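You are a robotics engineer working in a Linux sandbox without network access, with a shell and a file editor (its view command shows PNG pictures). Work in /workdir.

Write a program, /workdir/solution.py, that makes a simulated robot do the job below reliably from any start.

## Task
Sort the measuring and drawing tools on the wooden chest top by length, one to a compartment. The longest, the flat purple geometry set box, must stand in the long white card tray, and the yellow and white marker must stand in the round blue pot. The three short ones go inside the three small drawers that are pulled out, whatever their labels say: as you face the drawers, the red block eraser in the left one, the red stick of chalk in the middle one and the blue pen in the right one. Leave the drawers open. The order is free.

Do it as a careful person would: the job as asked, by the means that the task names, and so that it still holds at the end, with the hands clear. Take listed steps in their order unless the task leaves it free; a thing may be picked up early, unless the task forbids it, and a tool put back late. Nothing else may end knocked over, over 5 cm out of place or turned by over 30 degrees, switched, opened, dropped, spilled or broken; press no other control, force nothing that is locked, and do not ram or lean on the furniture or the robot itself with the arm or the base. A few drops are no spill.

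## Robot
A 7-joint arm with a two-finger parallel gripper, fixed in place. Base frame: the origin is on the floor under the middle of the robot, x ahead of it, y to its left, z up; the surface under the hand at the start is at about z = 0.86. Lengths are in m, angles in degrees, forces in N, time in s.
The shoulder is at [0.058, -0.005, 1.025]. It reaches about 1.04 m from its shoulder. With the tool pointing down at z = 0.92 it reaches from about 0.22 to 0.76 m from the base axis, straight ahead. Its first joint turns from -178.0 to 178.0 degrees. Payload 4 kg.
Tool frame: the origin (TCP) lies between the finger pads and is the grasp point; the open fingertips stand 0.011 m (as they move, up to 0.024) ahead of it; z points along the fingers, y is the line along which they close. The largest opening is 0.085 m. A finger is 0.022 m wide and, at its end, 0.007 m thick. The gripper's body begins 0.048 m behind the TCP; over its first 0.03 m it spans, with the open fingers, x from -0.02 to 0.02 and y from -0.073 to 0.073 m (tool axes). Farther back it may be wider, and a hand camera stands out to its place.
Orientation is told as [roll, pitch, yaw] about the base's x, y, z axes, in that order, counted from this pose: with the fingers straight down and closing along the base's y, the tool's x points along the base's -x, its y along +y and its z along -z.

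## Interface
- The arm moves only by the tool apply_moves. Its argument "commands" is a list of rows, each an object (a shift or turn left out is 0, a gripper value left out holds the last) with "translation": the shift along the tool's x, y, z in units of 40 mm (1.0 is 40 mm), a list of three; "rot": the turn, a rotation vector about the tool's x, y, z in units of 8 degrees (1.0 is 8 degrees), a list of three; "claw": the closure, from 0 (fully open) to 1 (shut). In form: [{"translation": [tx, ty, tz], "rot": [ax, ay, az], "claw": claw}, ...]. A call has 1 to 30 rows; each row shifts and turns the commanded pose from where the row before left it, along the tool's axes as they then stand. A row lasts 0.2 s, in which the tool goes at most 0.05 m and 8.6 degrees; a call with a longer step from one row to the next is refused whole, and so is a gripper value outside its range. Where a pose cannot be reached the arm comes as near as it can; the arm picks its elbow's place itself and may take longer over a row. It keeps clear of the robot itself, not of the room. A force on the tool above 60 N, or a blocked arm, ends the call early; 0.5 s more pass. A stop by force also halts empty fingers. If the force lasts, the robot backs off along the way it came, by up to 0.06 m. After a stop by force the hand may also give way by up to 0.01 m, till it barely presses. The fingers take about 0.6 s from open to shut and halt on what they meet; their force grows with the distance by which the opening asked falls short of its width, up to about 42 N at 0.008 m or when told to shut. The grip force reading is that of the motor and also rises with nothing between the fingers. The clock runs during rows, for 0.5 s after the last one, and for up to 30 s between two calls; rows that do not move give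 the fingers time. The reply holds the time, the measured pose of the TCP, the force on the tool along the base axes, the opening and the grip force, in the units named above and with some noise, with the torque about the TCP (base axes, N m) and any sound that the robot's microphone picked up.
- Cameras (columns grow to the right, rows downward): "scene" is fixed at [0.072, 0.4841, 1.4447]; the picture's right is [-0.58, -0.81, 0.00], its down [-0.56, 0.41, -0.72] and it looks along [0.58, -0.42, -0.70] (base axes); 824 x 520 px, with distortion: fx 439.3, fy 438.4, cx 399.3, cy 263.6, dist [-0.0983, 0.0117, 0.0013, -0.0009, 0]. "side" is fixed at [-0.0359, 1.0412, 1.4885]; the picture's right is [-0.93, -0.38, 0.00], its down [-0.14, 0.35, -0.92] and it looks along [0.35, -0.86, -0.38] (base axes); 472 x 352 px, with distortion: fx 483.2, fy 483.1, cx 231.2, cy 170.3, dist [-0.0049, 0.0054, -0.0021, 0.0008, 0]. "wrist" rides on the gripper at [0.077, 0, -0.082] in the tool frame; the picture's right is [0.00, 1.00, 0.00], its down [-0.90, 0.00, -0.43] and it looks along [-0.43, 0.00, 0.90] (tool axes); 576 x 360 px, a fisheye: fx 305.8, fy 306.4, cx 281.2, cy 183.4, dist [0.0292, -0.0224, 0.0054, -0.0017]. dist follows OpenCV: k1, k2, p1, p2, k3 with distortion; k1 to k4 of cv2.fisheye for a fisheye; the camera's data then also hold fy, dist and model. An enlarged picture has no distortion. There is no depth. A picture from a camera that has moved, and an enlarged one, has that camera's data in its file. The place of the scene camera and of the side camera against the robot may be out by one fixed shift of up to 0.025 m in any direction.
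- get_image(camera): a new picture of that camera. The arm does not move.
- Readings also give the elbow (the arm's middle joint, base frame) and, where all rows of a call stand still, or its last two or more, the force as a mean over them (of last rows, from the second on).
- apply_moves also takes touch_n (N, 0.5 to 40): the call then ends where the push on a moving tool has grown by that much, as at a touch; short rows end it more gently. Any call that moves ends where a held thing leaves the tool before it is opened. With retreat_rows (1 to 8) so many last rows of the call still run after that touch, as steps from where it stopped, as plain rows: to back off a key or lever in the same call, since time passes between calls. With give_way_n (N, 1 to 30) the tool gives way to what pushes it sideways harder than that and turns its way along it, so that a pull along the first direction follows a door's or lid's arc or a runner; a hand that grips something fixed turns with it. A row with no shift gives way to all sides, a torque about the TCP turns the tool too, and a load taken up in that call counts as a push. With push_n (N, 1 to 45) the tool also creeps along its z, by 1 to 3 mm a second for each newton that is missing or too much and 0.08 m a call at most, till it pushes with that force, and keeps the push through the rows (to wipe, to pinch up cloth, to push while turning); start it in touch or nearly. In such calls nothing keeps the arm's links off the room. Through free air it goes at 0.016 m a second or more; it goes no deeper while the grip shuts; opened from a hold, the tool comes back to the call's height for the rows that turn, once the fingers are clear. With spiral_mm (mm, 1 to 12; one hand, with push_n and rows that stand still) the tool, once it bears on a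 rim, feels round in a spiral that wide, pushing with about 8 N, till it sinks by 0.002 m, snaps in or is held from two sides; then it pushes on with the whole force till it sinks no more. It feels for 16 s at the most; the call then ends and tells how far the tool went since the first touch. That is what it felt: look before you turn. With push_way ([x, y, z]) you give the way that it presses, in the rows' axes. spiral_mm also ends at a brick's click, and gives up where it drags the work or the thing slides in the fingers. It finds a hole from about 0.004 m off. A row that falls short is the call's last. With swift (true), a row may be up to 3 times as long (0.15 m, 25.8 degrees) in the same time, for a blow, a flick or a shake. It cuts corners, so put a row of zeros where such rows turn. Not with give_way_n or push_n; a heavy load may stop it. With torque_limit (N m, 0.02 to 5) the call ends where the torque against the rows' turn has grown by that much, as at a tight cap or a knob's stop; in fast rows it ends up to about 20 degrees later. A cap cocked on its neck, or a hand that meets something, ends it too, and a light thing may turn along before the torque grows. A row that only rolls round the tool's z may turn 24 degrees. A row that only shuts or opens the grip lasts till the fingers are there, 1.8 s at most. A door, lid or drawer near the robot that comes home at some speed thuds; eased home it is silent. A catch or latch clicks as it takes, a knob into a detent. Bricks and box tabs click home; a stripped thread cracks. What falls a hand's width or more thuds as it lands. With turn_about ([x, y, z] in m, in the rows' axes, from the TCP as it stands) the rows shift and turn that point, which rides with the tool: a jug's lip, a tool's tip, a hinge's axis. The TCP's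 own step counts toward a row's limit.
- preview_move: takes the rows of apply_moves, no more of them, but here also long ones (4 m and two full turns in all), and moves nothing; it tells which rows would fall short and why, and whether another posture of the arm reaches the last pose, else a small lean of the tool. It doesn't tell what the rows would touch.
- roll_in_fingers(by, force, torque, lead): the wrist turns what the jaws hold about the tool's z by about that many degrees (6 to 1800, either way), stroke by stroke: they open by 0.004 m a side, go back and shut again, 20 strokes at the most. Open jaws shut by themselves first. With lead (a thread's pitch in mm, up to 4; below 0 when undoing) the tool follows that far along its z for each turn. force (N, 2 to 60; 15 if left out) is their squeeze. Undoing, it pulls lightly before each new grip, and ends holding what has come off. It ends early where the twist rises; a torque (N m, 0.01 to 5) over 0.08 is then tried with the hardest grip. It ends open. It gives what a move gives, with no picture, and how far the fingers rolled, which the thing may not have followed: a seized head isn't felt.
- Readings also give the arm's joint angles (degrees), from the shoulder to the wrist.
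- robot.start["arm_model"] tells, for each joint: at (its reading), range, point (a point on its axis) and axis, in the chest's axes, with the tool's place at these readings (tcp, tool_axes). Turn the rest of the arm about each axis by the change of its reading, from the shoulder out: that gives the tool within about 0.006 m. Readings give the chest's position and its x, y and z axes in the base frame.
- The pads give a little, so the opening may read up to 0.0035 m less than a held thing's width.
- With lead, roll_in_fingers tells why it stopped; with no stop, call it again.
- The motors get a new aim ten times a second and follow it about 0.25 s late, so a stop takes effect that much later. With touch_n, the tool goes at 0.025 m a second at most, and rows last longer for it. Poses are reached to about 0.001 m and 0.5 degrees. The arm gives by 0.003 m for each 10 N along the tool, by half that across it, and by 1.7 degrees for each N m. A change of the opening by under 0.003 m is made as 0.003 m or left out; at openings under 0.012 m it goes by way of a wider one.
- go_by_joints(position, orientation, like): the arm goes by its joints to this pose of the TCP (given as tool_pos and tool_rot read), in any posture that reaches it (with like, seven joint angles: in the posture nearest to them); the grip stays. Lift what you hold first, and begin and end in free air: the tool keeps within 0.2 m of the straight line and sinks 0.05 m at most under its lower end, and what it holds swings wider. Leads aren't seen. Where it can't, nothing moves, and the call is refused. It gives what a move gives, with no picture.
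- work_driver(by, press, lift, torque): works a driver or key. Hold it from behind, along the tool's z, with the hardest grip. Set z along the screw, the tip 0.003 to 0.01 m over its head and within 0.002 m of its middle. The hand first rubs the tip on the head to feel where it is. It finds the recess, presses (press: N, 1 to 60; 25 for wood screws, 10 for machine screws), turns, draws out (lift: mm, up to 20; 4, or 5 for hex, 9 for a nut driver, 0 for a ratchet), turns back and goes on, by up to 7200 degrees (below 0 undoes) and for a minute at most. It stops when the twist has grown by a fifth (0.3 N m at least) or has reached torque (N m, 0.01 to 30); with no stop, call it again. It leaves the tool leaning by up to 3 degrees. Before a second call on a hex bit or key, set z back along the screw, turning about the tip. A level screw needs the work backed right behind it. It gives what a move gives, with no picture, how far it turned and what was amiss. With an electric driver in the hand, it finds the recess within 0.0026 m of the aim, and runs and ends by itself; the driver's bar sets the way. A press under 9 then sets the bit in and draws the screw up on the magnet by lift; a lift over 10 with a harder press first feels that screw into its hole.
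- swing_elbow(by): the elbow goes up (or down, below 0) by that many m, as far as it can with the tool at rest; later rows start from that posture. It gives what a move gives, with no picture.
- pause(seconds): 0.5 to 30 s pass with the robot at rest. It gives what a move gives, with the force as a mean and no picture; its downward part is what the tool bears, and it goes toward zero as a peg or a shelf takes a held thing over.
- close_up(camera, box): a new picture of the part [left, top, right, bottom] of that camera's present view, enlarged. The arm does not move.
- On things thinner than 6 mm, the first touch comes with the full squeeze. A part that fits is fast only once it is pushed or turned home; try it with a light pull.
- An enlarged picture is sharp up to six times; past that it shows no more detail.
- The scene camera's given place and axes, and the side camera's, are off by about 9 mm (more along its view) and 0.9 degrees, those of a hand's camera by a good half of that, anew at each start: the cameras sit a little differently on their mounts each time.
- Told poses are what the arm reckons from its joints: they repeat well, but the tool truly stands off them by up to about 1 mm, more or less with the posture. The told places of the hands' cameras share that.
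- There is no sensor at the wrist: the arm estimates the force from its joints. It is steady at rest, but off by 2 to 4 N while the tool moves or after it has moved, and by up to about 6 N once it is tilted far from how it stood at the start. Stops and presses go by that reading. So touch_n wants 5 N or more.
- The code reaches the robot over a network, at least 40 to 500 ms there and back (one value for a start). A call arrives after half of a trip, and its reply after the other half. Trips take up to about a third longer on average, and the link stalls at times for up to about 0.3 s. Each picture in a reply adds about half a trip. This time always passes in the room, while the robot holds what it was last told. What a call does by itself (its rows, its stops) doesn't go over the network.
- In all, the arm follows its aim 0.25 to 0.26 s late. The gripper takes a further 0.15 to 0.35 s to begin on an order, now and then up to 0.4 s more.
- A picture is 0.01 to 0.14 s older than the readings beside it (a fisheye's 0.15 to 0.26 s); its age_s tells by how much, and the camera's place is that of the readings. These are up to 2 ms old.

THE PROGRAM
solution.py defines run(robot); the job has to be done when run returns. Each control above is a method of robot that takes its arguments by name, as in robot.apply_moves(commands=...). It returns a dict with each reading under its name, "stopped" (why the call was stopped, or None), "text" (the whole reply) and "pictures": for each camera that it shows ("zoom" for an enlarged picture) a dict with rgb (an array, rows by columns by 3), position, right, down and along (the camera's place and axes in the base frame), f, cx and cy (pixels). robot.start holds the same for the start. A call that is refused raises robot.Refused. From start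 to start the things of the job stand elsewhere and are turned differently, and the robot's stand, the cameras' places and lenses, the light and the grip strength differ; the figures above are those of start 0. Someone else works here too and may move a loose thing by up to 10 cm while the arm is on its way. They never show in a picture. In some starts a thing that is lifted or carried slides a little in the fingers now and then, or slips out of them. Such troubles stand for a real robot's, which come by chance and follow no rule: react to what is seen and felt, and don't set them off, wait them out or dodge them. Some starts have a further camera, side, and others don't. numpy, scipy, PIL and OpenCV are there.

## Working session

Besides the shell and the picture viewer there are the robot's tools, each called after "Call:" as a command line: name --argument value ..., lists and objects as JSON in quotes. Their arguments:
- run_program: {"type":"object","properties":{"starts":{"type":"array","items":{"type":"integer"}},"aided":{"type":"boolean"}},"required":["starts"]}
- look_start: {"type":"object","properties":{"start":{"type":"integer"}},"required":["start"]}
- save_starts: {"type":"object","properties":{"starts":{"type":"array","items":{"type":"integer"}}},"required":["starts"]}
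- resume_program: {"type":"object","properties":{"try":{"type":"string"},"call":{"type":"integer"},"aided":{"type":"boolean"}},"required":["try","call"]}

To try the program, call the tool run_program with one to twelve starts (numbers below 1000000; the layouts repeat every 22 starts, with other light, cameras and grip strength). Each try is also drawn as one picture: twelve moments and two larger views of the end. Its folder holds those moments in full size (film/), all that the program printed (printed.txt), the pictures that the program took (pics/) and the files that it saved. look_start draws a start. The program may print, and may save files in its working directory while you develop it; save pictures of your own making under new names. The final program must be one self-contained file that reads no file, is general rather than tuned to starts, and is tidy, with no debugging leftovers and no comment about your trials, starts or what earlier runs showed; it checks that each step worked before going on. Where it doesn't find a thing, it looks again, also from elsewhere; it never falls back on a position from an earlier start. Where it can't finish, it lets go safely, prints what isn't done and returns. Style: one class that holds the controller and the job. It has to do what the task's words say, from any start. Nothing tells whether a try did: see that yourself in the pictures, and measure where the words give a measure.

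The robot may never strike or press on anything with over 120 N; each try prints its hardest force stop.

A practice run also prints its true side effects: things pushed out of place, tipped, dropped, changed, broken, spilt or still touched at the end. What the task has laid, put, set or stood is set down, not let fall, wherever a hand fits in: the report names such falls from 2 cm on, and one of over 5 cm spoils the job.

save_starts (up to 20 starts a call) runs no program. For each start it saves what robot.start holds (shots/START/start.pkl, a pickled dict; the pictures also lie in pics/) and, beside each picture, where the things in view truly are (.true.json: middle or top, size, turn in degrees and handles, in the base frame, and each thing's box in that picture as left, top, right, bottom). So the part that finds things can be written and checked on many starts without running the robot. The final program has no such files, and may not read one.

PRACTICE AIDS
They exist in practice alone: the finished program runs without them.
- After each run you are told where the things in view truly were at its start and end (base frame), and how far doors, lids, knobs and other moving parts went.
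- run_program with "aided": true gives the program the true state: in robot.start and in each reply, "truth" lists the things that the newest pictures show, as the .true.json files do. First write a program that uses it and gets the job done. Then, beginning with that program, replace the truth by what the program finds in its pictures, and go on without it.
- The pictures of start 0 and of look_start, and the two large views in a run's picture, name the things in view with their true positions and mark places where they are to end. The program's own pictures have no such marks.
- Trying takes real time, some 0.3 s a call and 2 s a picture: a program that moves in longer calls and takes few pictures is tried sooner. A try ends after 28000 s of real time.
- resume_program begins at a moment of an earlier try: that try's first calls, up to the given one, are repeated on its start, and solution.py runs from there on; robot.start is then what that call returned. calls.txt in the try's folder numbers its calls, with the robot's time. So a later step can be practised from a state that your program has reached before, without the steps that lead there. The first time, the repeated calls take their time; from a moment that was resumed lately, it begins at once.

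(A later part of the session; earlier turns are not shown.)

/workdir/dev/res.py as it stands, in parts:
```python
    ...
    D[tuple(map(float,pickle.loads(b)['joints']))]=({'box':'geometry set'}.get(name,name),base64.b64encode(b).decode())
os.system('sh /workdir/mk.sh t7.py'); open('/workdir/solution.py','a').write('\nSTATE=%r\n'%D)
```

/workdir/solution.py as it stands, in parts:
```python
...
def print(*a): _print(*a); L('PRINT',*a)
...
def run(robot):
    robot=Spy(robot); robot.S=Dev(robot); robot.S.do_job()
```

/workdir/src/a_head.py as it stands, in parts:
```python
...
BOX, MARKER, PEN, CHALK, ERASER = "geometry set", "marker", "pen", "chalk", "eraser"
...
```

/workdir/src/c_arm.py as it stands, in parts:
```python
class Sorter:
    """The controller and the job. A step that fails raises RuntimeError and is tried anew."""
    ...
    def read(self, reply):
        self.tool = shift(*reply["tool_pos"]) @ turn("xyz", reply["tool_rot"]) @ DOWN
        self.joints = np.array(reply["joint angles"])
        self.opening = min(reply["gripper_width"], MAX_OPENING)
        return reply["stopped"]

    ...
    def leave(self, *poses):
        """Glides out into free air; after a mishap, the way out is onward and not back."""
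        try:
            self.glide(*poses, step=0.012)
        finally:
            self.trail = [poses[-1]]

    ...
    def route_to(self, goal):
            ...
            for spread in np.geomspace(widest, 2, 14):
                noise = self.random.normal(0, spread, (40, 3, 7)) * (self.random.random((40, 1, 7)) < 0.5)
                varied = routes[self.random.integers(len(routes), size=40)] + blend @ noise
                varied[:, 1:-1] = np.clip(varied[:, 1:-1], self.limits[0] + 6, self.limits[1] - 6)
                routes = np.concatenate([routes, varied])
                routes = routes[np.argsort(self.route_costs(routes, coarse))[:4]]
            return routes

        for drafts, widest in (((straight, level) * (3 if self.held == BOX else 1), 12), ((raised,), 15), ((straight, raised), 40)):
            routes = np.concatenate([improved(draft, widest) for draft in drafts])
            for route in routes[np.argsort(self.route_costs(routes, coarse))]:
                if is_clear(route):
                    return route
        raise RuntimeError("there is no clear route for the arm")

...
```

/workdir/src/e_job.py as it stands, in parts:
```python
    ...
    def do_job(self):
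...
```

```bash
cd /workdir && cat src/d_look.py
```

```text
    # ------------------------------------------------------------ looking

    def look(self):
        """A view from the hand camera, less the fingers. Things that it misses become unsure."""
        self.read(self.robot.pause(seconds=0.5))
        self.check_grip()
        view = make_view(self.robot.get_image(camera="wrist")["pictures"]["wrist"], self.gains)
        view.pose = view.told @ self.mounting
        for *centre, radius in hand_balls(self.opening):
            if centre[2] > -0.08:
                view.valid &= ~stencil(view, transform(self.tool, centre + CORNERS * (2 * radius + 0.008)))
        if self.held:
            view.masks["wood"] &= ~stencil(view, transform(self.tool @ self.in_hand, hull_points(self.held)), 3)
        for name, pose in self.things.items():
            if name != self.held and is_absent(name, view, pose):
                self.doubt(name)
        return view

    def doubt(self, name):
        """Notes that the thing has to be looked for, unless that has proved needless twice."""
        if self.stayed[name] < 2:
            self.unsure.add(name)

    def check_scene(self):
        if self.unsure:
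            raise RuntimeError(f"the {min(self.unsure)} is not where it was")

    def look_plans(self, point, distance=0.36, yaws=(0, -40, 40, -80, 80, 140, -140), tilts=(0, 15, 30)):
        """Ways to look at a point of the chest's frame from these sides; the earlier ones are preferred."""
        for (rank, yaw), tilt, farther, aside in itertools.product(
                enumerate(yaws), tilts, (0, 0.06, 0.12), (-30, 30) if self.held else (0,)):
            camera = shift(*CAMERA_PLACE) @ turn("YX", (CAMERA_PITCH, aside))
            pose = (self.chest @ shift(*point) @ turn("ZY", (yaw, -tilt)) @ shift(z=distance + farther)
                    @ turn("z", 180) @ DOWN @ inverse(camera))
            if self.hand_room([pose], self.load()) > 0.025:
                yield SimpleNamespace(poses=[pose], cost=0.3 * rank + abs(tilt - tilts[0]) / 30 + 10 * farther)

    def views_of(self, *targets):
        """A view for each set of look_plans' arguments, as far as the arm can take them."""
        views = []
        for target in targets:
            plan = self.choose(self.look_plans(*target), tries=6, limit=5.5)
            if plan:
                try:
                    self.travel(plan, "look")
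                    views.append(self.look())
                except RuntimeError as trouble:
                    print(f"Skipping a look: {trouble}.")
        return views

    def survey(self, stagger=0.0):
        """Views of the whole top, from left to right."""
        ahead = inverse(self.chest)[1, 3] + stagger
        return self.views_of(*[((-0.2, ahead + y, 0), 0.38) for y in (0.32, 0.11, -0.1, -0.31, -0.52)])

    # ------------------------------------------------------------ finding things

    def find_chest(self):
        """Measures the drawer wall and the open drawers, and returns views of the top."""
        pictures = [self.robot.start["pictures"][camera] for camera in ("scene", "wrist")]
        seen = [make_view(picture, white_balance(picture["rgb"])) for picture in pictures]
        for stagger in (0.0, 0.06, -0.06):
            self.chest = rough_wall(seen)
            self.unknown = [slab(self.chest, (-0.4, 0.3), (-1, 1), (0, 0.13)),
                            slab(self.chest, (-0.06, 0.3), (-1, 1), (0, 0.8))]
            walls = self.views_of(((0, stagger - 0.35, 0.1), 0.36, (-35,), (55, 40)),
                                  ((0, stagger, 0.15), 0.3, (0,), (55, 40)),
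                                  ((0, stagger + 0.3, 0.1), 0.36, (35,), (55, 40)))
            tops = self.survey(stagger)
            seen = walls + tops or seen
            fit = fit_wall(seen, rough_wall(seen)) if walls else None
            chest = open_drawers(seen, fit[0]) if fit else None
            if chest is not None:
                self.chest, self.mounting, self.unknown = chest, fit[1], []
                return tops
        raise RuntimeError("the open drawers were not found")

    def on_top(self, points):
        """Whether points in the chest's frame lie over its free top or an open drawer."""
        x, y = points[..., 0], np.abs(points[..., 1])
        back = np.where((y < 1.5 * COLUMN) & (points[..., 2] < DRAWER_RIM - 0.02), DRAWER_BACK, -0.008)
        return (x > FRONT_EDGE - 0.01) & (x < back) & (y < TOP_HALF_LENGTH)

    def mark_tray(self, view):
        """The tray is the grey that stands over the chest's top and is no drawer."""
        grey = view.masks["grey"] & view.valid
        x, y, _ = on_plane(view, pixels_of(grey), self.chest, 2, 0).T
        grey[grey] = (x > FRONT_EDGE + 0.005) & (x < -0.012) & (np.abs(y) < TOP_HALF_LENGTH - 0.01)
        drawers = CORNERS * (-DRAWER_FRONT + 0.01, 3 * COLUMN, DRAWER_RIM) + (DRAWER_FRONT / 2, 0, DRAWER_RIM / 2)
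        grey &= ~stencil(view, transform(self.chest, drawers), 2)
        view.masks[TRAY] = ndimage.binary_opening(ndimage.binary_closing(grey, iterations=3), iterations=4)

    def resting_guesses(self, name, view):
        """Poses in which the thing could rest where the view shows its colour."""
        size = SIZE[name]
        for pixels in blobs(own_mask(name, view), 1500 if name in (BOX, TRAY, POT) else 80):
            for stance in (np.eye(4), turn("y", -90), turn("x", 90))[:3 if name in (BOX, ERASER) else 1]:
                height = -lowest(name, stance)
                points = on_plane(view, pixels, self.chest, 2, height)
                x, y, _ = points.mean(0)
                if name in THIN and x > DRAWER_FRONT and abs(y) < 1.5 * COLUMN:
                    points = on_plane(view, pixels, self.chest, 2, height + DRAWER_FLOOR)
                middle = self.chest @ shift(*points.mean(0))
                if not self.on_top(points.mean(0)):
                    continue
                if name in THIN:
                    yaw = heading(np.linalg.eigh(np.cov(points[:, :2].T))[1][:, 1])
                    poses = [middle @ turn("z", yaw) @ shift(x) @ stance for x in np.linspace(-0.4, 0.4, 9) * size[0]]
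                elif name in (BOX, TRAY):
                    offsets = np.linspace(-0.05, 0.05, 5 if name == TRAY else 3)
                    poses = [middle @ shift(x, y) @ turn("z", yaw) @ stance
                             for x in offsets for y in offsets for yaw in range(0, 180, 15)]
                else:
                    poses = [middle]
                shape = hull_points(name)
                yield max(poses, key=lambda pose: support(name, view, transform(pose, shape)))

    def agreement(self, name, view, pose):
        """The share of the thing's colour where it should show in the view; None if it is hidden."""
        spots = itertools.product(np.linspace(-0.36, 0.36, 11), (-0.25, 0, 0.25), (0,))
        points = transform(pose, np.array(list(spots)) * SIZE[name])
        rays = view.pose[:3, 3] - points
        rays = (rays / norm(rays, axis=1, keepdims=True))[:, None] * np.arange(0.008, 0.2, 0.004)[:, None]
        shown = sample(view, view.valid, points) & (clearance(points[:, None] + rays, 0.002, self.walls((name,))) > 0)
        if shown.sum() < 6:
            return None
        return sample(view, share(own_mask(name, view), 3), points[shown]).astype(bool).mean()

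    def borne_out(self, name, views, pose):
        """Whether the views show the thing in that pose (a tool: two of them) and none speaks against it."""
        near = [view for view in views if norm(view.pose[:3, 3] - pose[:3, 3]) < 0.56]
        shares = [part for part in (self.agreement(name, view, pose) for view in near) if part is not None]
        return (sum(part > 0.6 for part in shares) >= (2 if name in TOOLS else 1) and np.mean(shares) > 0.7
                and not any(is_absent(name, view, pose) or name == BOX and spills(name, view, pose) for view in near))

    def resting_poses(self, name, views):
        """Poses in which the thing seems to lie or stand level, the likeliest first."""
        shape, least, fits = hull_points(name), 0.35 if name == TRAY else 0.55, []
        for view in views:
            for pose in self.resting_guesses(name, view):
                if likeness(name, view, transform(pose, shape)) > 0.15:
                    pose = fit_level(name, [view], pose)
                    good = [other for other in views if likeness(name, other, transform(pose, shape)) > least]
                    fits += [fit_level(name, good, pose)] if good else []
        return by_support(name, views, fits)

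    def leaning_poses(self, name, views):
        """Poses of any slant that fit the views, the likeliest first."""
        shape = hull_points(name)

        def possible(pose):
            return (self.on_top(transform(inverse(self.chest), pose[:3, 3])) and 0 < pose[2, 3] - TOP_HEIGHT < 0.16
                    and max(likeness(name, view, transform(pose, shape)) for view in views) > 0.2)

        guesses = list(triangulate(name, views))
        if name == BOX:
            turns = Rotation.random(150, self.random).as_rotvec(degrees=True)
            guesses = [nudged(pose, np.r_[0, 0, 0, rotation]) for pose in guesses[:4] for rotation in turns]
        guesses = list(itertools.islice(filter(possible, by_support(name, views, guesses)), 6))
        if name in self.things and views:
            guesses.append(self.things[name])
        return by_support(name, views, filter(possible, (fit_freely(name, views, pose) for pose in guesses)))

    def locate(self, name, views):
        """Notes the thing's likeliest pose in the views, and tells whether they bear it out."""
        if name == TRAY:
            for view in views:
                self.mark_tray(view)
        self.unsure.add(name)
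        before = self.things.get(name, np.eye(4))
        taken = [solid(pose, SIZE[other]) for other, pose in self.things.items()
                 if other in THIN and COLOUR[other] == COLOUR[name] and other not in (*self.unsure, self.held)]
        for search in (self.resting_poses, self.leaning_poses)[:2 if name in TOOLS else 1]:
            for pose in search(name, views):
                if clearance(pose[None, :3, 3], 0.003, taken) < 0:
                    continue
                self.things.setdefault(name, pose)
                if self.borne_out(name, views, pose):
                    self.stayed[name] = self.stayed[name] + 1 if norm(pose[:3, 3] - before[:3, 3]) < 0.006 else 0
                    self.things[name] = barcode_down(views, pose) if name == BOX else pose
                    self.unsure.discard(name)
                    return True
        return False

    def look_round(self, name):
        """Looks from several sides where the thing should be; if it is not there, that place is forgotten."""
        if name in self.things:
            x, y, z = transform(inverse(self.chest), self.things[name][:3, 3])
            point = (np.clip(x, FRONT_EDGE + 0.05, -0.06), y, min(z, 0.06))
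            tilts = (12, 20, 28) if name in DRAWER_OF and x > DRAWER_FRONT else (28, 18, 38)
            views = self.views_of((point, 0.32, (60, 40, 80), tilts))
            for yaws in ((-60, -40, -80), (0, 20, -20), (150, -150, 110, -110)):
                views += self.views_of((point, 0.32, yaws, tilts))
                if self.locate(name, views):
                    return True
            del self.things[name]
        return False

    def find(self, name):
        """Looks for the thing where it was last seen, and then all over the top."""
        if self.look_round(name):
            return
        for stagger in (0.0, 0.1):
            if self.locate(name, self.survey(stagger)) or self.look_round(name):
                return
        self.unsure.discard(name)
        raise RuntimeError(f"the {name} was not found")

    def clear_doubts(self, *needed):
        """Finds all things that are unsure, and those that are needed and were not seen yet."""
        for _ in SIZE:
            for name in SIZE:
                if name in self.unsure or name in needed and name not in self.things:
                    self.find(name)
                    break

    def confirm(self, name):
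        """Looks once more before the hand goes on, and returns the thing's pose as it shows from here."""
        view = self.look()
        pose = fit_level(name, [view], self.things[name], 40 if name == BOX else 2)
        offset, rotation = difference(self.things[name], pose)
        agreement = self.agreement(name, view, pose)
        fits = (agreement or 0) > 0.5 and norm(offset) < (0.02 if name == BOX else 0.012) and norm(rotation) < 10
        if not fits and agreement is not None:
            self.doubt(name)
        self.check_scene()
        return pose if fits else self.things[name]

    def box_slide(self, view):
        """Notes how the box now sits between the pads, and tells how far it has slid there."""
        pads, shape, before = shift(z=0.018), hull_points(BOX), self.in_hand

        def posed(values):
            slid = shift(*values[:3]) @ pads @ turn("y", values[3]) @ inverse(pads)
            return self.tool @ slid @ before

        view.masks[BOX] = view.masks[COLOUR[BOX]]
        self.in_hand = inverse(self.tool) @ fit_pose(BOX, [view], posed, np.array([0.005, 0.001, 0.005, 5]), 10)
        return norm(transform(self.in_hand, shape) - transform(before, shape), axis=1).max()
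```

```bash
cd /workdir && cat src/e_job.py; cat src/devtail.py
```

```text
    # ------------------------------------------------------------ picking up

    def lies_flat(self, name):
        pose = self.things[name]
        return pose[2, 3] < TOP_HEIGHT + 0.032 and np.abs(pose[2, :3]).max() > 0.999

    def sides_of(self, name):
        """The frames in which a grip on the thing can be placed, and their costs."""
        pose = self.things[name]
        if name == BOX:
            return [(pose @ turn("xz", (x, z)), z / 60) for x in (0, 180) for z in (0, 180)]
        level = along(pose[:3, 3], pose[:3, 1 if name == ERASER and abs(pose[2, 0]) > 0.9 else 0])
        level[2, 3] += lowest(name, pose) - lowest(name, level)
        rolls = (0, -90, 90, 180) if name != ERASER and abs(level[2, 0]) > 0.4 else (0,)
        return [(level @ turn("zx", (z, roll)), abs(roll) / 180) for z in (0, 180) for roll in rolls]

    def can_move(self, name, moves):
        """Whether the thing gets no tighter against anything in these moves than it is now."""
        pose, body = self.things[name], thing_balls(name, np.eye(4))
        return (self.hand_room([pose, *moves @ pose], body, (name,))
                > min(0.003, self.hand_room([pose], body, (name,)) - 0.003))

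    def lifts(self, name):
        """Shifts that take the thing up; best toward the middle of the top, and out from under a handle."""
        inward = np.clip(-0.24 - (inverse(self.chest) @ self.things[name])[0, 3], -0.04, 0.06) * self.chest[:3, 0]
        for first, rise, last in ((0, 0.02, 1), (0, 0.02, 0.5), (0, 0.02, 0), (0.7, 0.004, 1)):
            lift = np.array([np.eye(4), shift(*inward[:2] * first, rise), shift(*inward[:2] * last, 0.09)])
            if self.can_move(name, lift):
                yield lift

    def grasp_plans(self, name, grips):
        """Ways to take the thing with one of these grips: each has a hover pose, a grasp and a lift."""
        lifts = np.reshape(list(self.lifts(name)), (-1, 3, 4, 4))
        for (side, side_cost), grip in itertools.product(self.sides_of(name), grips):
            grasp, in_hand = side @ grip.pose, grip.in_hand
            if name != BOX and not self.lies_flat(name):
                deeper = shift(z=np.clip(transform(grasp, (0, 0, 0.035))[2] - TOP_HEIGHT, 0, 0.007))
                grasp, in_hand = grasp @ deeper, inverse(deeper) @ in_hand
            hover, deepest = grasp @ shift(z=-0.08), grasp @ shift(z=0.005 if name == BOX else 0)
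            hand = hand_balls(grip_width(name, in_hand))
            room = min(self.hand_room([grasp], hand, (name,)), self.hand_room([hover], hand_balls(MAX_OPENING)))
            if room < 0.001:
                continue
            for lift in lifts @ grasp:
                if self.hand_room(lift, hand, (name,)) > min(0.008, room - 0.001):
                    break
            else:
                continue
            for opening in np.unique(np.minimum(grip.gap + np.array([0.012, 0.022, 0.034]), MAX_OPENING))[::-1]:
                least = min(room, self.hand_room([hover, deepest], hand_balls(opening), (name,)))
                if least > 0.001:
                    cost = side_cost + grip.cost + tightness(least) + tightness((opening - grip.gap) / 2)
                    yield SimpleNamespace(poses=[hover, *lift], in_hand=in_hand, opening=opening, cost=cost)
                if least >= min(room, 0.015):
                    break

    def best_grasp(self, name, grips):
        """The best way to take the thing, with an eye on the way to its compartment."""
        plans = list(self.grasp_plans(name, grips))
        if not plans:
            return None
        puts = sorted(self.put_plans(name, good_grips(name)[0].in_hand, self.home_paths(name)),
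                      key=lambda plan: plan.cost + self.random.random())[:16]
        onward = [(track[0], plan.cost + cost) for plan in puts
                  for track, cost in zip(*self.postures_for(plan.poses)) if cost < np.inf]
        return self.choose(plans, 24, [np.array(column) for column in zip(*onward)])

    def touch_down(self, pose, leeway):
        """Goes down to a surface that is expected at the pose, and stops on it. A held thing may give way."""
        self.glide(shift(z=leeway) @ pose, step=0.005, touch_n=9)
        if not self.feel(shift(z=-0.014) @ pose) and not self.held:
            raise RuntimeError("no surface was felt")

    def pick(self, name):
        """Takes the thing; if the fingers cannot get round it, it is shifted instead."""
        plan = self.best_grasp(name, good_grips(name))
        pull = self.choose(self.pull_plans()) if plan is None and name == BOX and self.lies_flat(BOX) else None
        if not (plan or pull) or name in THIN and plan.cost > 2:
            plan = self.best_grasp(name, good_grips(name) + other_grips(name))
        if plan:
            self.grasp(name, plan)
        elif pull:
            self.pull_to_edge(pull)
        else:
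            self.push_clear(name, self.choose(self.push_plans(name)))

    def grasp(self, name, plan):
        self.travel(plan, f"take the {name}")
        self.set_opening(plan.opening)
        seen, (_, grasp, *lift), width = self.confirm(name), plan.poses, grip_width(name, plan.in_hand)
        if name in THIN and self.lies_flat(name):
            growth = tip_reach(width) - tip_reach(plan.opening) + 0.001
            self.touch_down(shift(z=-growth) @ seen @ inverse(self.things[name]) @ grasp, 0.005)
            self.glide(shift(z=growth) @ self.aim)
            self.things[name] = seen
        else:
            self.glide(grasp, step=0.005, touch_n=9)
        self.confirm(name)
        self.set_opening(width - SQUEEZE[name])
        self.in_hand, self.bumped = plan.in_hand, False
        if not self.grips(name):
            self.set_opening(plan.opening)
            raise RuntimeError(f"the fingers missed the {name}")
        self.held = name
        self.leave(*[pose @ inverse(grasp) @ self.aim for pose in lift])

    def pull_plans(self):
        """Ways to slide the flat box with two fingertips until a long side stands out over the edge."""
        box = inverse(self.chest) @ self.things[BOX]
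        start = self.chest @ shift(*box[:3, 3]) @ turn("z", heading(box[:3, 0]) % 180 - 90)
        for aside in np.arange(-0.36, 0.37, 0.03):
            goal = self.chest @ shift(FRONT_EDGE + SIZE[BOX][1] / 2 - OVERHANG, box[1, 3] + aside, box[2, 3])
            if not self.can_move(BOX, [goal @ inverse(start)]):
                continue
            end = goal @ inverse(start) @ self.things[BOX]
            grasp = max((end @ turn("x", x) @ good_grips(BOX)[0].pose for x in (0, 180)),
                        key=lambda pose: pose[:3, 2] @ self.chest[:3, 0])
            cost = 15 * abs(aside) + self.postures_for([grasp @ shift(z=-0.08), grasp])[1].min()
            for yaw, tilt in itertools.product(range(0, 360, 45), (0, 25, 45)):
                press = shift(0.03, 0, SIZE[BOX][2] / 2) @ fingertips(yaw, tilt, PULL_OPENING)
                poses = [shift(z=0.07) @ start @ press, start @ press, goal @ press, shift(z=0.07) @ goal @ press]
                room = self.hand_room(poses, hand_balls(PULL_OPENING), (BOX,)) if cost < np.inf else 0
                if room > 0.002:
                    yield SimpleNamespace(poses=poses, end=end,
                                          cost=cost + tightness(room) + tilt / 25 + (yaw % 180 > 0))

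    def pull_to_edge(self, plan):
        self.travel(plan, f"slide the {BOX} to the edge")
        _, start, goal, _ = plan.poses
        self.set_opening(PULL_OPENING)
        self.confirm(BOX)
        self.touch_down(start, 0.006)
        self.confirm(BOX)
        self.send(self.rows_through([goal @ inverse(start) @ self.aim], 0.003),
                  push_n=12, push_way=(-self.aim[2, :3]).tolist())
        self.trail = [shift(z=0.08) @ self.tool]
        self.back_out()
        self.set_opening(MAX_OPENING)
        self.has_moved(BOX, plan.end)

    def push_plans(self, name):
        """Ways to push the thing with shut fingers to where it has more room."""
        pose, body = self.things[name], thing_balls(name, np.eye(4))
        axis = pose[:3, np.abs(pose[2, :2]).argmin()]
        for way, length in itertools.product(heading(axis) + np.arange(0, 360, 90), (0.04, 0.068)):
            frame = shift(*pose[:3, 3]) @ turn("z", way)
            move, back = shift(*frame[:3, 0] * length), shift(*frame[:3, 0] * -0.012)
            end = move @ pose
            if (inverse(self.chest) @ end)[0, 3] < FRONT_EDGE + 0.05 or not self.can_move(name, [move]):
                continue
            cost = 5 * norm(end[:2, 3]) + tightness(max(0, self.hand_room([end], body, (name,))) / 5)
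            corners = transform(inverse(frame) @ pose, CORNERS * SIZE[name])
            x, _, z = corners[corners[:, 0].argmin()]
            behind = frame @ shift(x - PAD_HALF_WIDTH, 0, max(z - 0.012, corners[:, 2].min() + 0.003))
            for yaw, tilt in itertools.product(range(0, 360, 90), (0, -25, 25, 45)):
                touch = behind @ fingertips(yaw, tilt, 0)
                poses = [shift(z=0.1) @ back @ touch, back @ touch, move @ touch, shift(z=0.1) @ back @ move @ touch]
                room = self.hand_room(poses, hand_balls(0), (name,))
                if min(room, self.hand_room(poses[:2], hand_balls(0))) > 0.001:
                    yield SimpleNamespace(poses=poses, end=end, cost=cost + tightness(room) / 2 + abs(tilt) / 50)

    def push_clear(self, name, plan):
        self.travel(plan, f"take or shift the {name}")
        self.confirm(name)
        self.set_opening(0)
        self.glide(*plan.poses[1:3], step=0.005, touch_n=9)
        self.leave(plan.poses[3])
        self.set_opening(MAX_OPENING)
        self.has_moved(name, plan.end)

    # ------------------------------------------------------------ putting down

    def drawer_paths(self, name):
        drawer = self.chest @ shift(y=DRAWER_OF[name] * COLUMN)
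        over = DRAWER_RIM + 0.016
        if name == PEN:  # longer than the drawer's mouth, it goes in slantwise with its far end low
            for side, x, pitch in itertools.product((-1, 1), (-0.032, -0.038, -0.044), range(-7, 16, 2)):
                stages = ((-0.21, over, 8), (-0.108, over, 12), (x - 0.025, 0.066, 12), (x - 0.007, 0.04, 7),
                          (x, DRAWER_FLOOR, 0))
                yield [poised(name, drawer @ shift(x, side * 0.0115, z), side * 24, pitch + dip)
                       for x, z, dip in stages], abs(pitch) / 15
        else:
            for x, pitch in itertools.product((-0.07, -0.062, -0.054), range(-20, 26, 5)):
                stages = ((-0.19, over), (x - 0.012, over), (x, 0.05), (x, DRAWER_FLOOR))
                yield [poised(name, drawer @ shift(x, 0, z), 0, pitch) for x, z in stages], abs(pitch) / 15

    def holder_paths(self, name):
        holder = HOLDER_OF[name]
        depth = SIZE[holder][2]
        floor = self.things[holder] @ shift(z=HOLDER_FLOOR - depth / 2)
        if name == MARKER:
            ends = [(floor @ shift(z=0.001) @ turn("ZY", (yaw, 80)) @ shift(-SIZE[name][0] / 2), 0)
                    for yaw in range(0, 360, 15)]
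        else:
            ends = [(poised(name, floor @ shift(x), side + yaw, pitch), abs(yaw) / 50 + 10 * abs(x) + 3 * (pitch > 0))
                    for x in (0, -0.02, 0.02) for side in (0, 180) for yaw in range(-36, 37, 12) for pitch in (-90, 90)]
        return [([shift(z=depth + 0.025) @ end, end], cost) for end, cost in ends]

    def home_paths(self, name):
        """Paths of the thing that end with it on the floor of its compartment, and their costs."""
        return self.drawer_paths(name) if name in DRAWER_OF else self.holder_paths(name)

    def spare_paths(self, name):
        """Paths that end with the thing on the free top, where it is easy to take again."""
        here = transform(inverse(self.chest), self.tool[:3, 3])[1]
        pitches = (0, 90, 180, 270) if name == BOX else (0, -10, 10, 20)
        for y, yaw, pitch in itertools.product(np.arange(-0.5, 0.51, 0.06), (-90, -45, 45, 90), pitches):
            end = poised(name, self.chest @ shift(-0.255, y), yaw, pitch)
            room = self.hand_room([end], thing_balls(name, np.eye(4)))
            if room > 0.01:
                yield [shift(z=0.08) @ end, end], 2 * abs(y - here) + tightness(room / 4) + abs(pitch) % 90 / 5

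    def put_plans(self, name, in_hand, paths):
        """Ways to bring the thing down one of the paths, let go of it and get out again."""
        width = grip_width(name, in_hand)
        release = width + (0.025 if name == BOX else 0.011)
        loaded, empty = np.vstack([hand_balls(width), thing_balls(name, in_hand)]), hand_balls(release)
        for path, cost in paths:
            poses = [pose @ inverse(in_hand) for pose in path]
            away = poses[-1] @ shift(z=-0.08)
            if name in DRAWER_OF:
                away = shift(z=0.09) @ poses[-1] @ shift(z=-0.03)
            room = self.hand_room([poses[-1], away], empty, (name,))
            if room > -0.001:
                room = min(room, self.hand_room(poses, loaded, (name,)))
            if room > (-0.001 if name in DRAWER_OF else 0.003):
                yield SimpleNamespace(poses=[*poses, away], release=release, cost=cost + tightness(room))

    def put(self, paths, leeway):
        """Sets the held thing down at the end of one of the paths, unless none of them can be taken."""
        name, paths = self.held, list(paths)
        for _ in range(3):
            plan = self.choose(self.put_plans(name, self.in_hand, paths), 20)
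            if plan is None:
                return False
            self.travel(plan, f"put the {name} down")
            view = self.look()
            if name != BOX or self.box_slide(view) < 0.007:
                break
        self.check_scene()
        *way, end, away = plan.poses[1:]
        if way:
            self.glide(way[0], step=0.015)
            self.glide(*way[1:], step=0.005, touch_n=9)
        self.touch_down(end, leeway)
        if name == BOX and (self.box_slide(self.look()) > 0.03 or TRAY in self.unsure):
            raise RuntimeError(f"the {name} did not come down as it should")
        self.let_go()
        self.set_opening(plan.release)
        self.trail = [away]
        self.leave(away)
        self.set_opening(MAX_OPENING)
        return True

    def put_home(self):
        """A thin thing that was bumped may have turned between the pads, and has to be taken anew."""
        return not (self.bumped and self.held in THIN) and self.put(self.home_paths(self.held), 0.016)

    def lay_aside(self):
        return self.put(self.spare_paths(self.held), 0.05)

    # ------------------------------------------------------------ the job

    def is_sorted(self, name):
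        """Whether the thing was last seen lying in its drawer or standing in its holder."""
        if name == self.held or name in self.unsure or not {name, HOLDER_OF.get(name, name)} <= set(self.things):
            return False
        if name in DRAWER_OF:
            pose = inverse(self.chest @ shift(y=DRAWER_OF[name] * COLUMN)) @ self.things[name]
            top = transform(pose, CORNERS * SIZE[name])[:, 2].max()
            return pose[0, 3] > DRAWER_FRONT and abs(pose[1, 3]) < DRAWER_WIDTH / 2 and top < DRAWER_RIM - 0.01
        holder = HOLDER_OF[name]
        pose = inverse(self.things[holder]) @ self.things[name]
        if abs(pose[2, 0]) < (0.97 if name == BOX else 0.7) or pose[2, 3] > 0.08:
            return False
        at_rim = pose[:3, 3] + pose[:3, 0] * (SIZE[holder][2] / 2 - pose[2, 3]) / pose[2, 0]
        return norm(at_rim[:2] / SIZE[holder][:2]) < 0.5

    def recover(self, name):
        """Gets the hand back into free air after a step that went wrong."""
        doubtful = HOLDER_OF.get(name) if self.held else name
        if doubtful in self.things:
            self.unsure.add(doubtful)
        self.back_out()
        if self.held and not self.grips(self.held):
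            self.let_go()
        if not self.held:
            self.set_opening(MAX_OPENING)

    def sort(self, name):
        """Works on the thing until it is seen in its compartment, or the attempts are used up."""
        for _ in range(ATTEMPTS):
            try:
                self.clear_doubts(name, HOLDER_OF.get(name))
                if self.is_sorted(name):
                    return
                if not self.held:
                    self.pick(name)
                if self.held and not (self.put_home() or self.lay_aside()):
                    raise RuntimeError(f"there is no clear way to put the {name} down")
            except RuntimeError as trouble:
                print(f"Trying again: {trouble}.")
                self.recover(name)
                if name not in self.things:
                    return
        self.free_hand()

    def free_hand(self):
        """Sets down what is still held: on a free spot, or else on whatever lies below."""
        try:
            if self.held:
                self.unsure.clear()
                self.lay_aside()
        except RuntimeError:
            self.recover(self.held)
        if self.held:
            self.send(self.rows_through([shift(z=-0.3) @ self.aim], 0.004), touch_n=7)
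            self.let_go()
            self.set_opening(self.opening + 0.012)
            self.back_out()
            self.set_opening(MAX_OPENING)

    def do_job(self):
        try:
            views = self.find_chest()
        except RuntimeError as trouble:
            print(f"Nothing is sorted: {trouble}.")
            return
        for name in SIZE:
            self.locate(name, views)
        for _ in range(ROUNDS):
            left = [name for name in TOOLS if not self.is_sorted(name)]
            if not left:
                break
            for name in left:
                self.sort(name)
            self.survey()
        self.views_of(((-0.25, inverse(self.chest)[1, 3], 0), 0.45))
        for name in TOOLS:
            if not self.is_sorted(name):
                print(f"Not done: the {name} was not seen in its compartment.")

import time,pickle
np.set_printoptions(precision=4,suppress=True,linewidth=200)
LOG=open('log.txt','w')
def L(*a): LOG.write(' '.join(map(str,a))+'\n'); LOG.flush()
_print=print
def print(*a): _print(*a); L('PRINT',*a)
class Spy:
    def __init__(s,r):
        s.r=r; s.start=r.start; s.Refused=r.Refused; s.n=0; s.f=open('rec.pkl','wb'); pickle.dump((0,'start',{},r.start),s.f); s.T={}; s.H={}; s.S=None; s.cpu=time.process_time()
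    def truth(s,r):
        if 'tool_pos' in r: s.tool=shift(*r["tool_pos"]) @ turn("xyz", r["tool_rot"]) @ DOWN
        for t in r.get('truth') or []:
            if 'centre' not in t: continue
            n=t['name']; v=np.r_[t['centre'],t.get('yaw',0)/1000,t.get('tilt',0)/1000]
            if n in s.T and np.abs(v-s.T[n]).max()>0.0015:
                L('      T',n,t['centre'],t.get('yaw'),t.get('tilt'),'z',t.get('foot_top_z'),'inhand',(transform(inverse(s.tool),t['centre'])*1000).round(1))
            s.T[n]=v
    def __getattr__(s,name):
        def call(**kw):
            s.n+=1; cpu=time.process_time()-s.cpu
            try: r=getattr(s.r,name)(**kw)
            except s.Refused as e: L('#',s.n,name,'REFUSED',e); pickle.dump((s.n,name,kw,{'refused':str(e)}),s.f); raise
            pickle.dump((s.n,name,kw,r),s.f); s.f.flush()
            if 't' in r:
                p=np.array(r['tool_pos']) if s.S is None or s.S.chest is None else transform(inverse(s.S.chest),r['tool_pos'])
                if name!='pause': L('#',s.n,name[:2],'t%.0f'%r['t'],'cpu%.0f'%cpu if cpu>2 else '',(p*1000).round(1),'w%.1f'%(1000*r['gripper_width']),r['gripper_force'],'F',np.round(r['ft_force']).astype(int),
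                  (str(np.array(r['joint angles']).round().astype(int))+' dl%.0f'%np.abs(np.array(kw['like'])-r['joint angles']).max() if 'like' in kw else ''),(r['stopped'] or '')[:45],{k:v for k,v in r.items() if k not in s.start and 'joints allow' not in k and k!='truth' and k!='mean force' and 'stopped' not in k} or '')
            else: L('#',s.n,name)
            s.truth(r); s.cpu=time.process_time()
            return r
        return call
NAMES={BOX:'geometry set',TRAY:'display tray',POT:'blue pen pot',PEN:'blue pen',CHALK:'red chalk',ERASER:'red eraser',MARKER:'marker',REEL:'green thread reel'}
class Dev(Sorter):
    def snap(s,tag):
        d={k:v for k,v in s.__dict__.items() if k!='robot'}; pickle.dump(d,open('state_%03d_%s.pkl'%(s.robot.n,tag),'wb'))
    def locate(s,name,views):
        s.snap('locate'); r=super().locate(name,views); p=s.things.get(name); t=s.robot.T.get(NAMES[name])
        L('@ locate',name,len(views),r,*(() if p is None else ((transform(inverse(s.chest),p[:3,3])*1000).round(),'rise %.0f'%np.degrees(np.arcsin(np.clip(p[2,0],-1,1))),'err',None if t is None else ((p[:3,3]-t[:3])*1000).round(1),'sorted' if name in TOOLS and s.is_sorted(name) else ''))); return r
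    def box_slide(s,v):
        r=super().box_slide(v); t=s.robot.T.get(NAMES[s.held])
        L('@ hold',s.held,'%.0f'%(r*1000),(s.in_hand[:3,3]*1000).round(1),None if t is None else (transform(inverse(s.tool),t[:3])*1000).round(1)); return r
    def look(s):
        u=set(s.unsure); v=super().look()
        if s.unsure-u: L('@ ABSENT',s.unsure-u); s.snap('absent')
        return v
    def pick(s,name): L('@ ===== pick',name); s.snap('pick'); super().pick(name)
    def put(s,paths,l): s.snap('put'); r=super().put(paths,l); L('@ put',r); return r
    def confirm(s,name):
        s.snap('confirm'); p=super().confirm(name); t=s.robot.T.get(NAMES[name]); o,r=difference(s.things[name],p)
        L('@ confirm',(o*1000).round(1),'%.1f'%norm(r),'err',None if t is None else ((p[:3,3]-t[:3])*1000).round(1)); return p
    def travel(s,plan,purpose):
        if plan and 'look' not in purpose: L('@ travel',purpose,'cost %.1f'%plan.cost)
        super().travel(plan,purpose)
def run(robot):
    robot=Spy(robot); robot.S=Dev(robot); robot.S.do_job()
```

```bash
cd /workdir && python3 - <<'E'
import sys; sys.path.insert(0,'dev')
def sub(f,a,b):
    s=open(f).read(); assert s.count(a)==1,(f,a,s.count(a)); open(f,'w').write(s.replace(a,b))
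sub('src/c_arm.py',"""        for drafts, widest in (((straight, level) * (3 if self.held == BOX else 1), 12), ((raised,), 15), ((straight, raised), 40)):
""","""        low = (straight, level) * (3 if self.held == BOX else 1)
        for drafts, widest in ((low, 12), ((raised,), 15), ((straight, raised), 40)):
""")
sub('src/e_job.py',"""        self.trail = [away]
        self.leave(away)""","""        self.leave(away)""")
E
cat > final.sh <<'E'
cd /workdir/src
{ cat a_head.py; echo; cat b_vision.py; echo; cat c_arm.py d_look.py e_job.py; printf '\n\ndef run(robot):\n    Sorter(robot).do_job()\n'; } > ../solution.py
python3 -m py_compile ../solution.py
E
sh final.sh; wc -l solution.py; awk 'length>120{print FILENAME": "FNR}' solution.py
python3 -m pyflakes solution.py 2>&1 | head; python3 -m pycodestyle --max-line-length=120 solution.py 2>&1 | head
python3 - <<'E'
import ast,re,collections
src=open('/workdir/solution.py').read(); t=ast.parse(src)
names=collections.Counter(re.findall(r'[A-Za-z_][A-Za-z_0-9]*',re.sub(r'""".*?"""|#[^\n]*','',src,flags=re.S)))
defs=[n.name for n in ast.walk(t) if isinstance(n,ast.FunctionDef)]
glob=[x.id for n in t.body if isinstance(n,ast.Assign) for tg in n.targets for x in ast.walk(tg) if isinstance(x,ast.Name)]
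print('unused',[d for d in defs+glob if names[d]<2])
# unused locals / args
for f in ast.walk(t):
    if isinstance(f,ast.FunctionDef):
        st={x.id for x in ast.walk(f) if isinstance(x,ast.Name) and isinstance(x.ctx,ast.Store)}|{a.arg for a in f.args.args}
        ld={x.id for x in ast.walk(f) if isinstance(x,ast.Name) and isinstance(x.ctx,ast.Load)}
        u=st-ld-{'_','self'}
        if u: print(f.name,u)
lines=src.split('\n')
for i,l in enumerate(lines):
    if re.match(r'(def |class |# ---)',l):
        k=0
        while lines[i-1-k]=='' : k+=1
        if k!=2 and not lines[i-2].startswith('# ---'): print('blank',i+1,k,l[:40])
print(re.findall(r'open\(|truth|pickle',src))
E
```

```text
1506 solution.py
python3.13: No module named pyflakes
python3.13: No module named pycodestyle
unused ['run', '__init__']
[]
```

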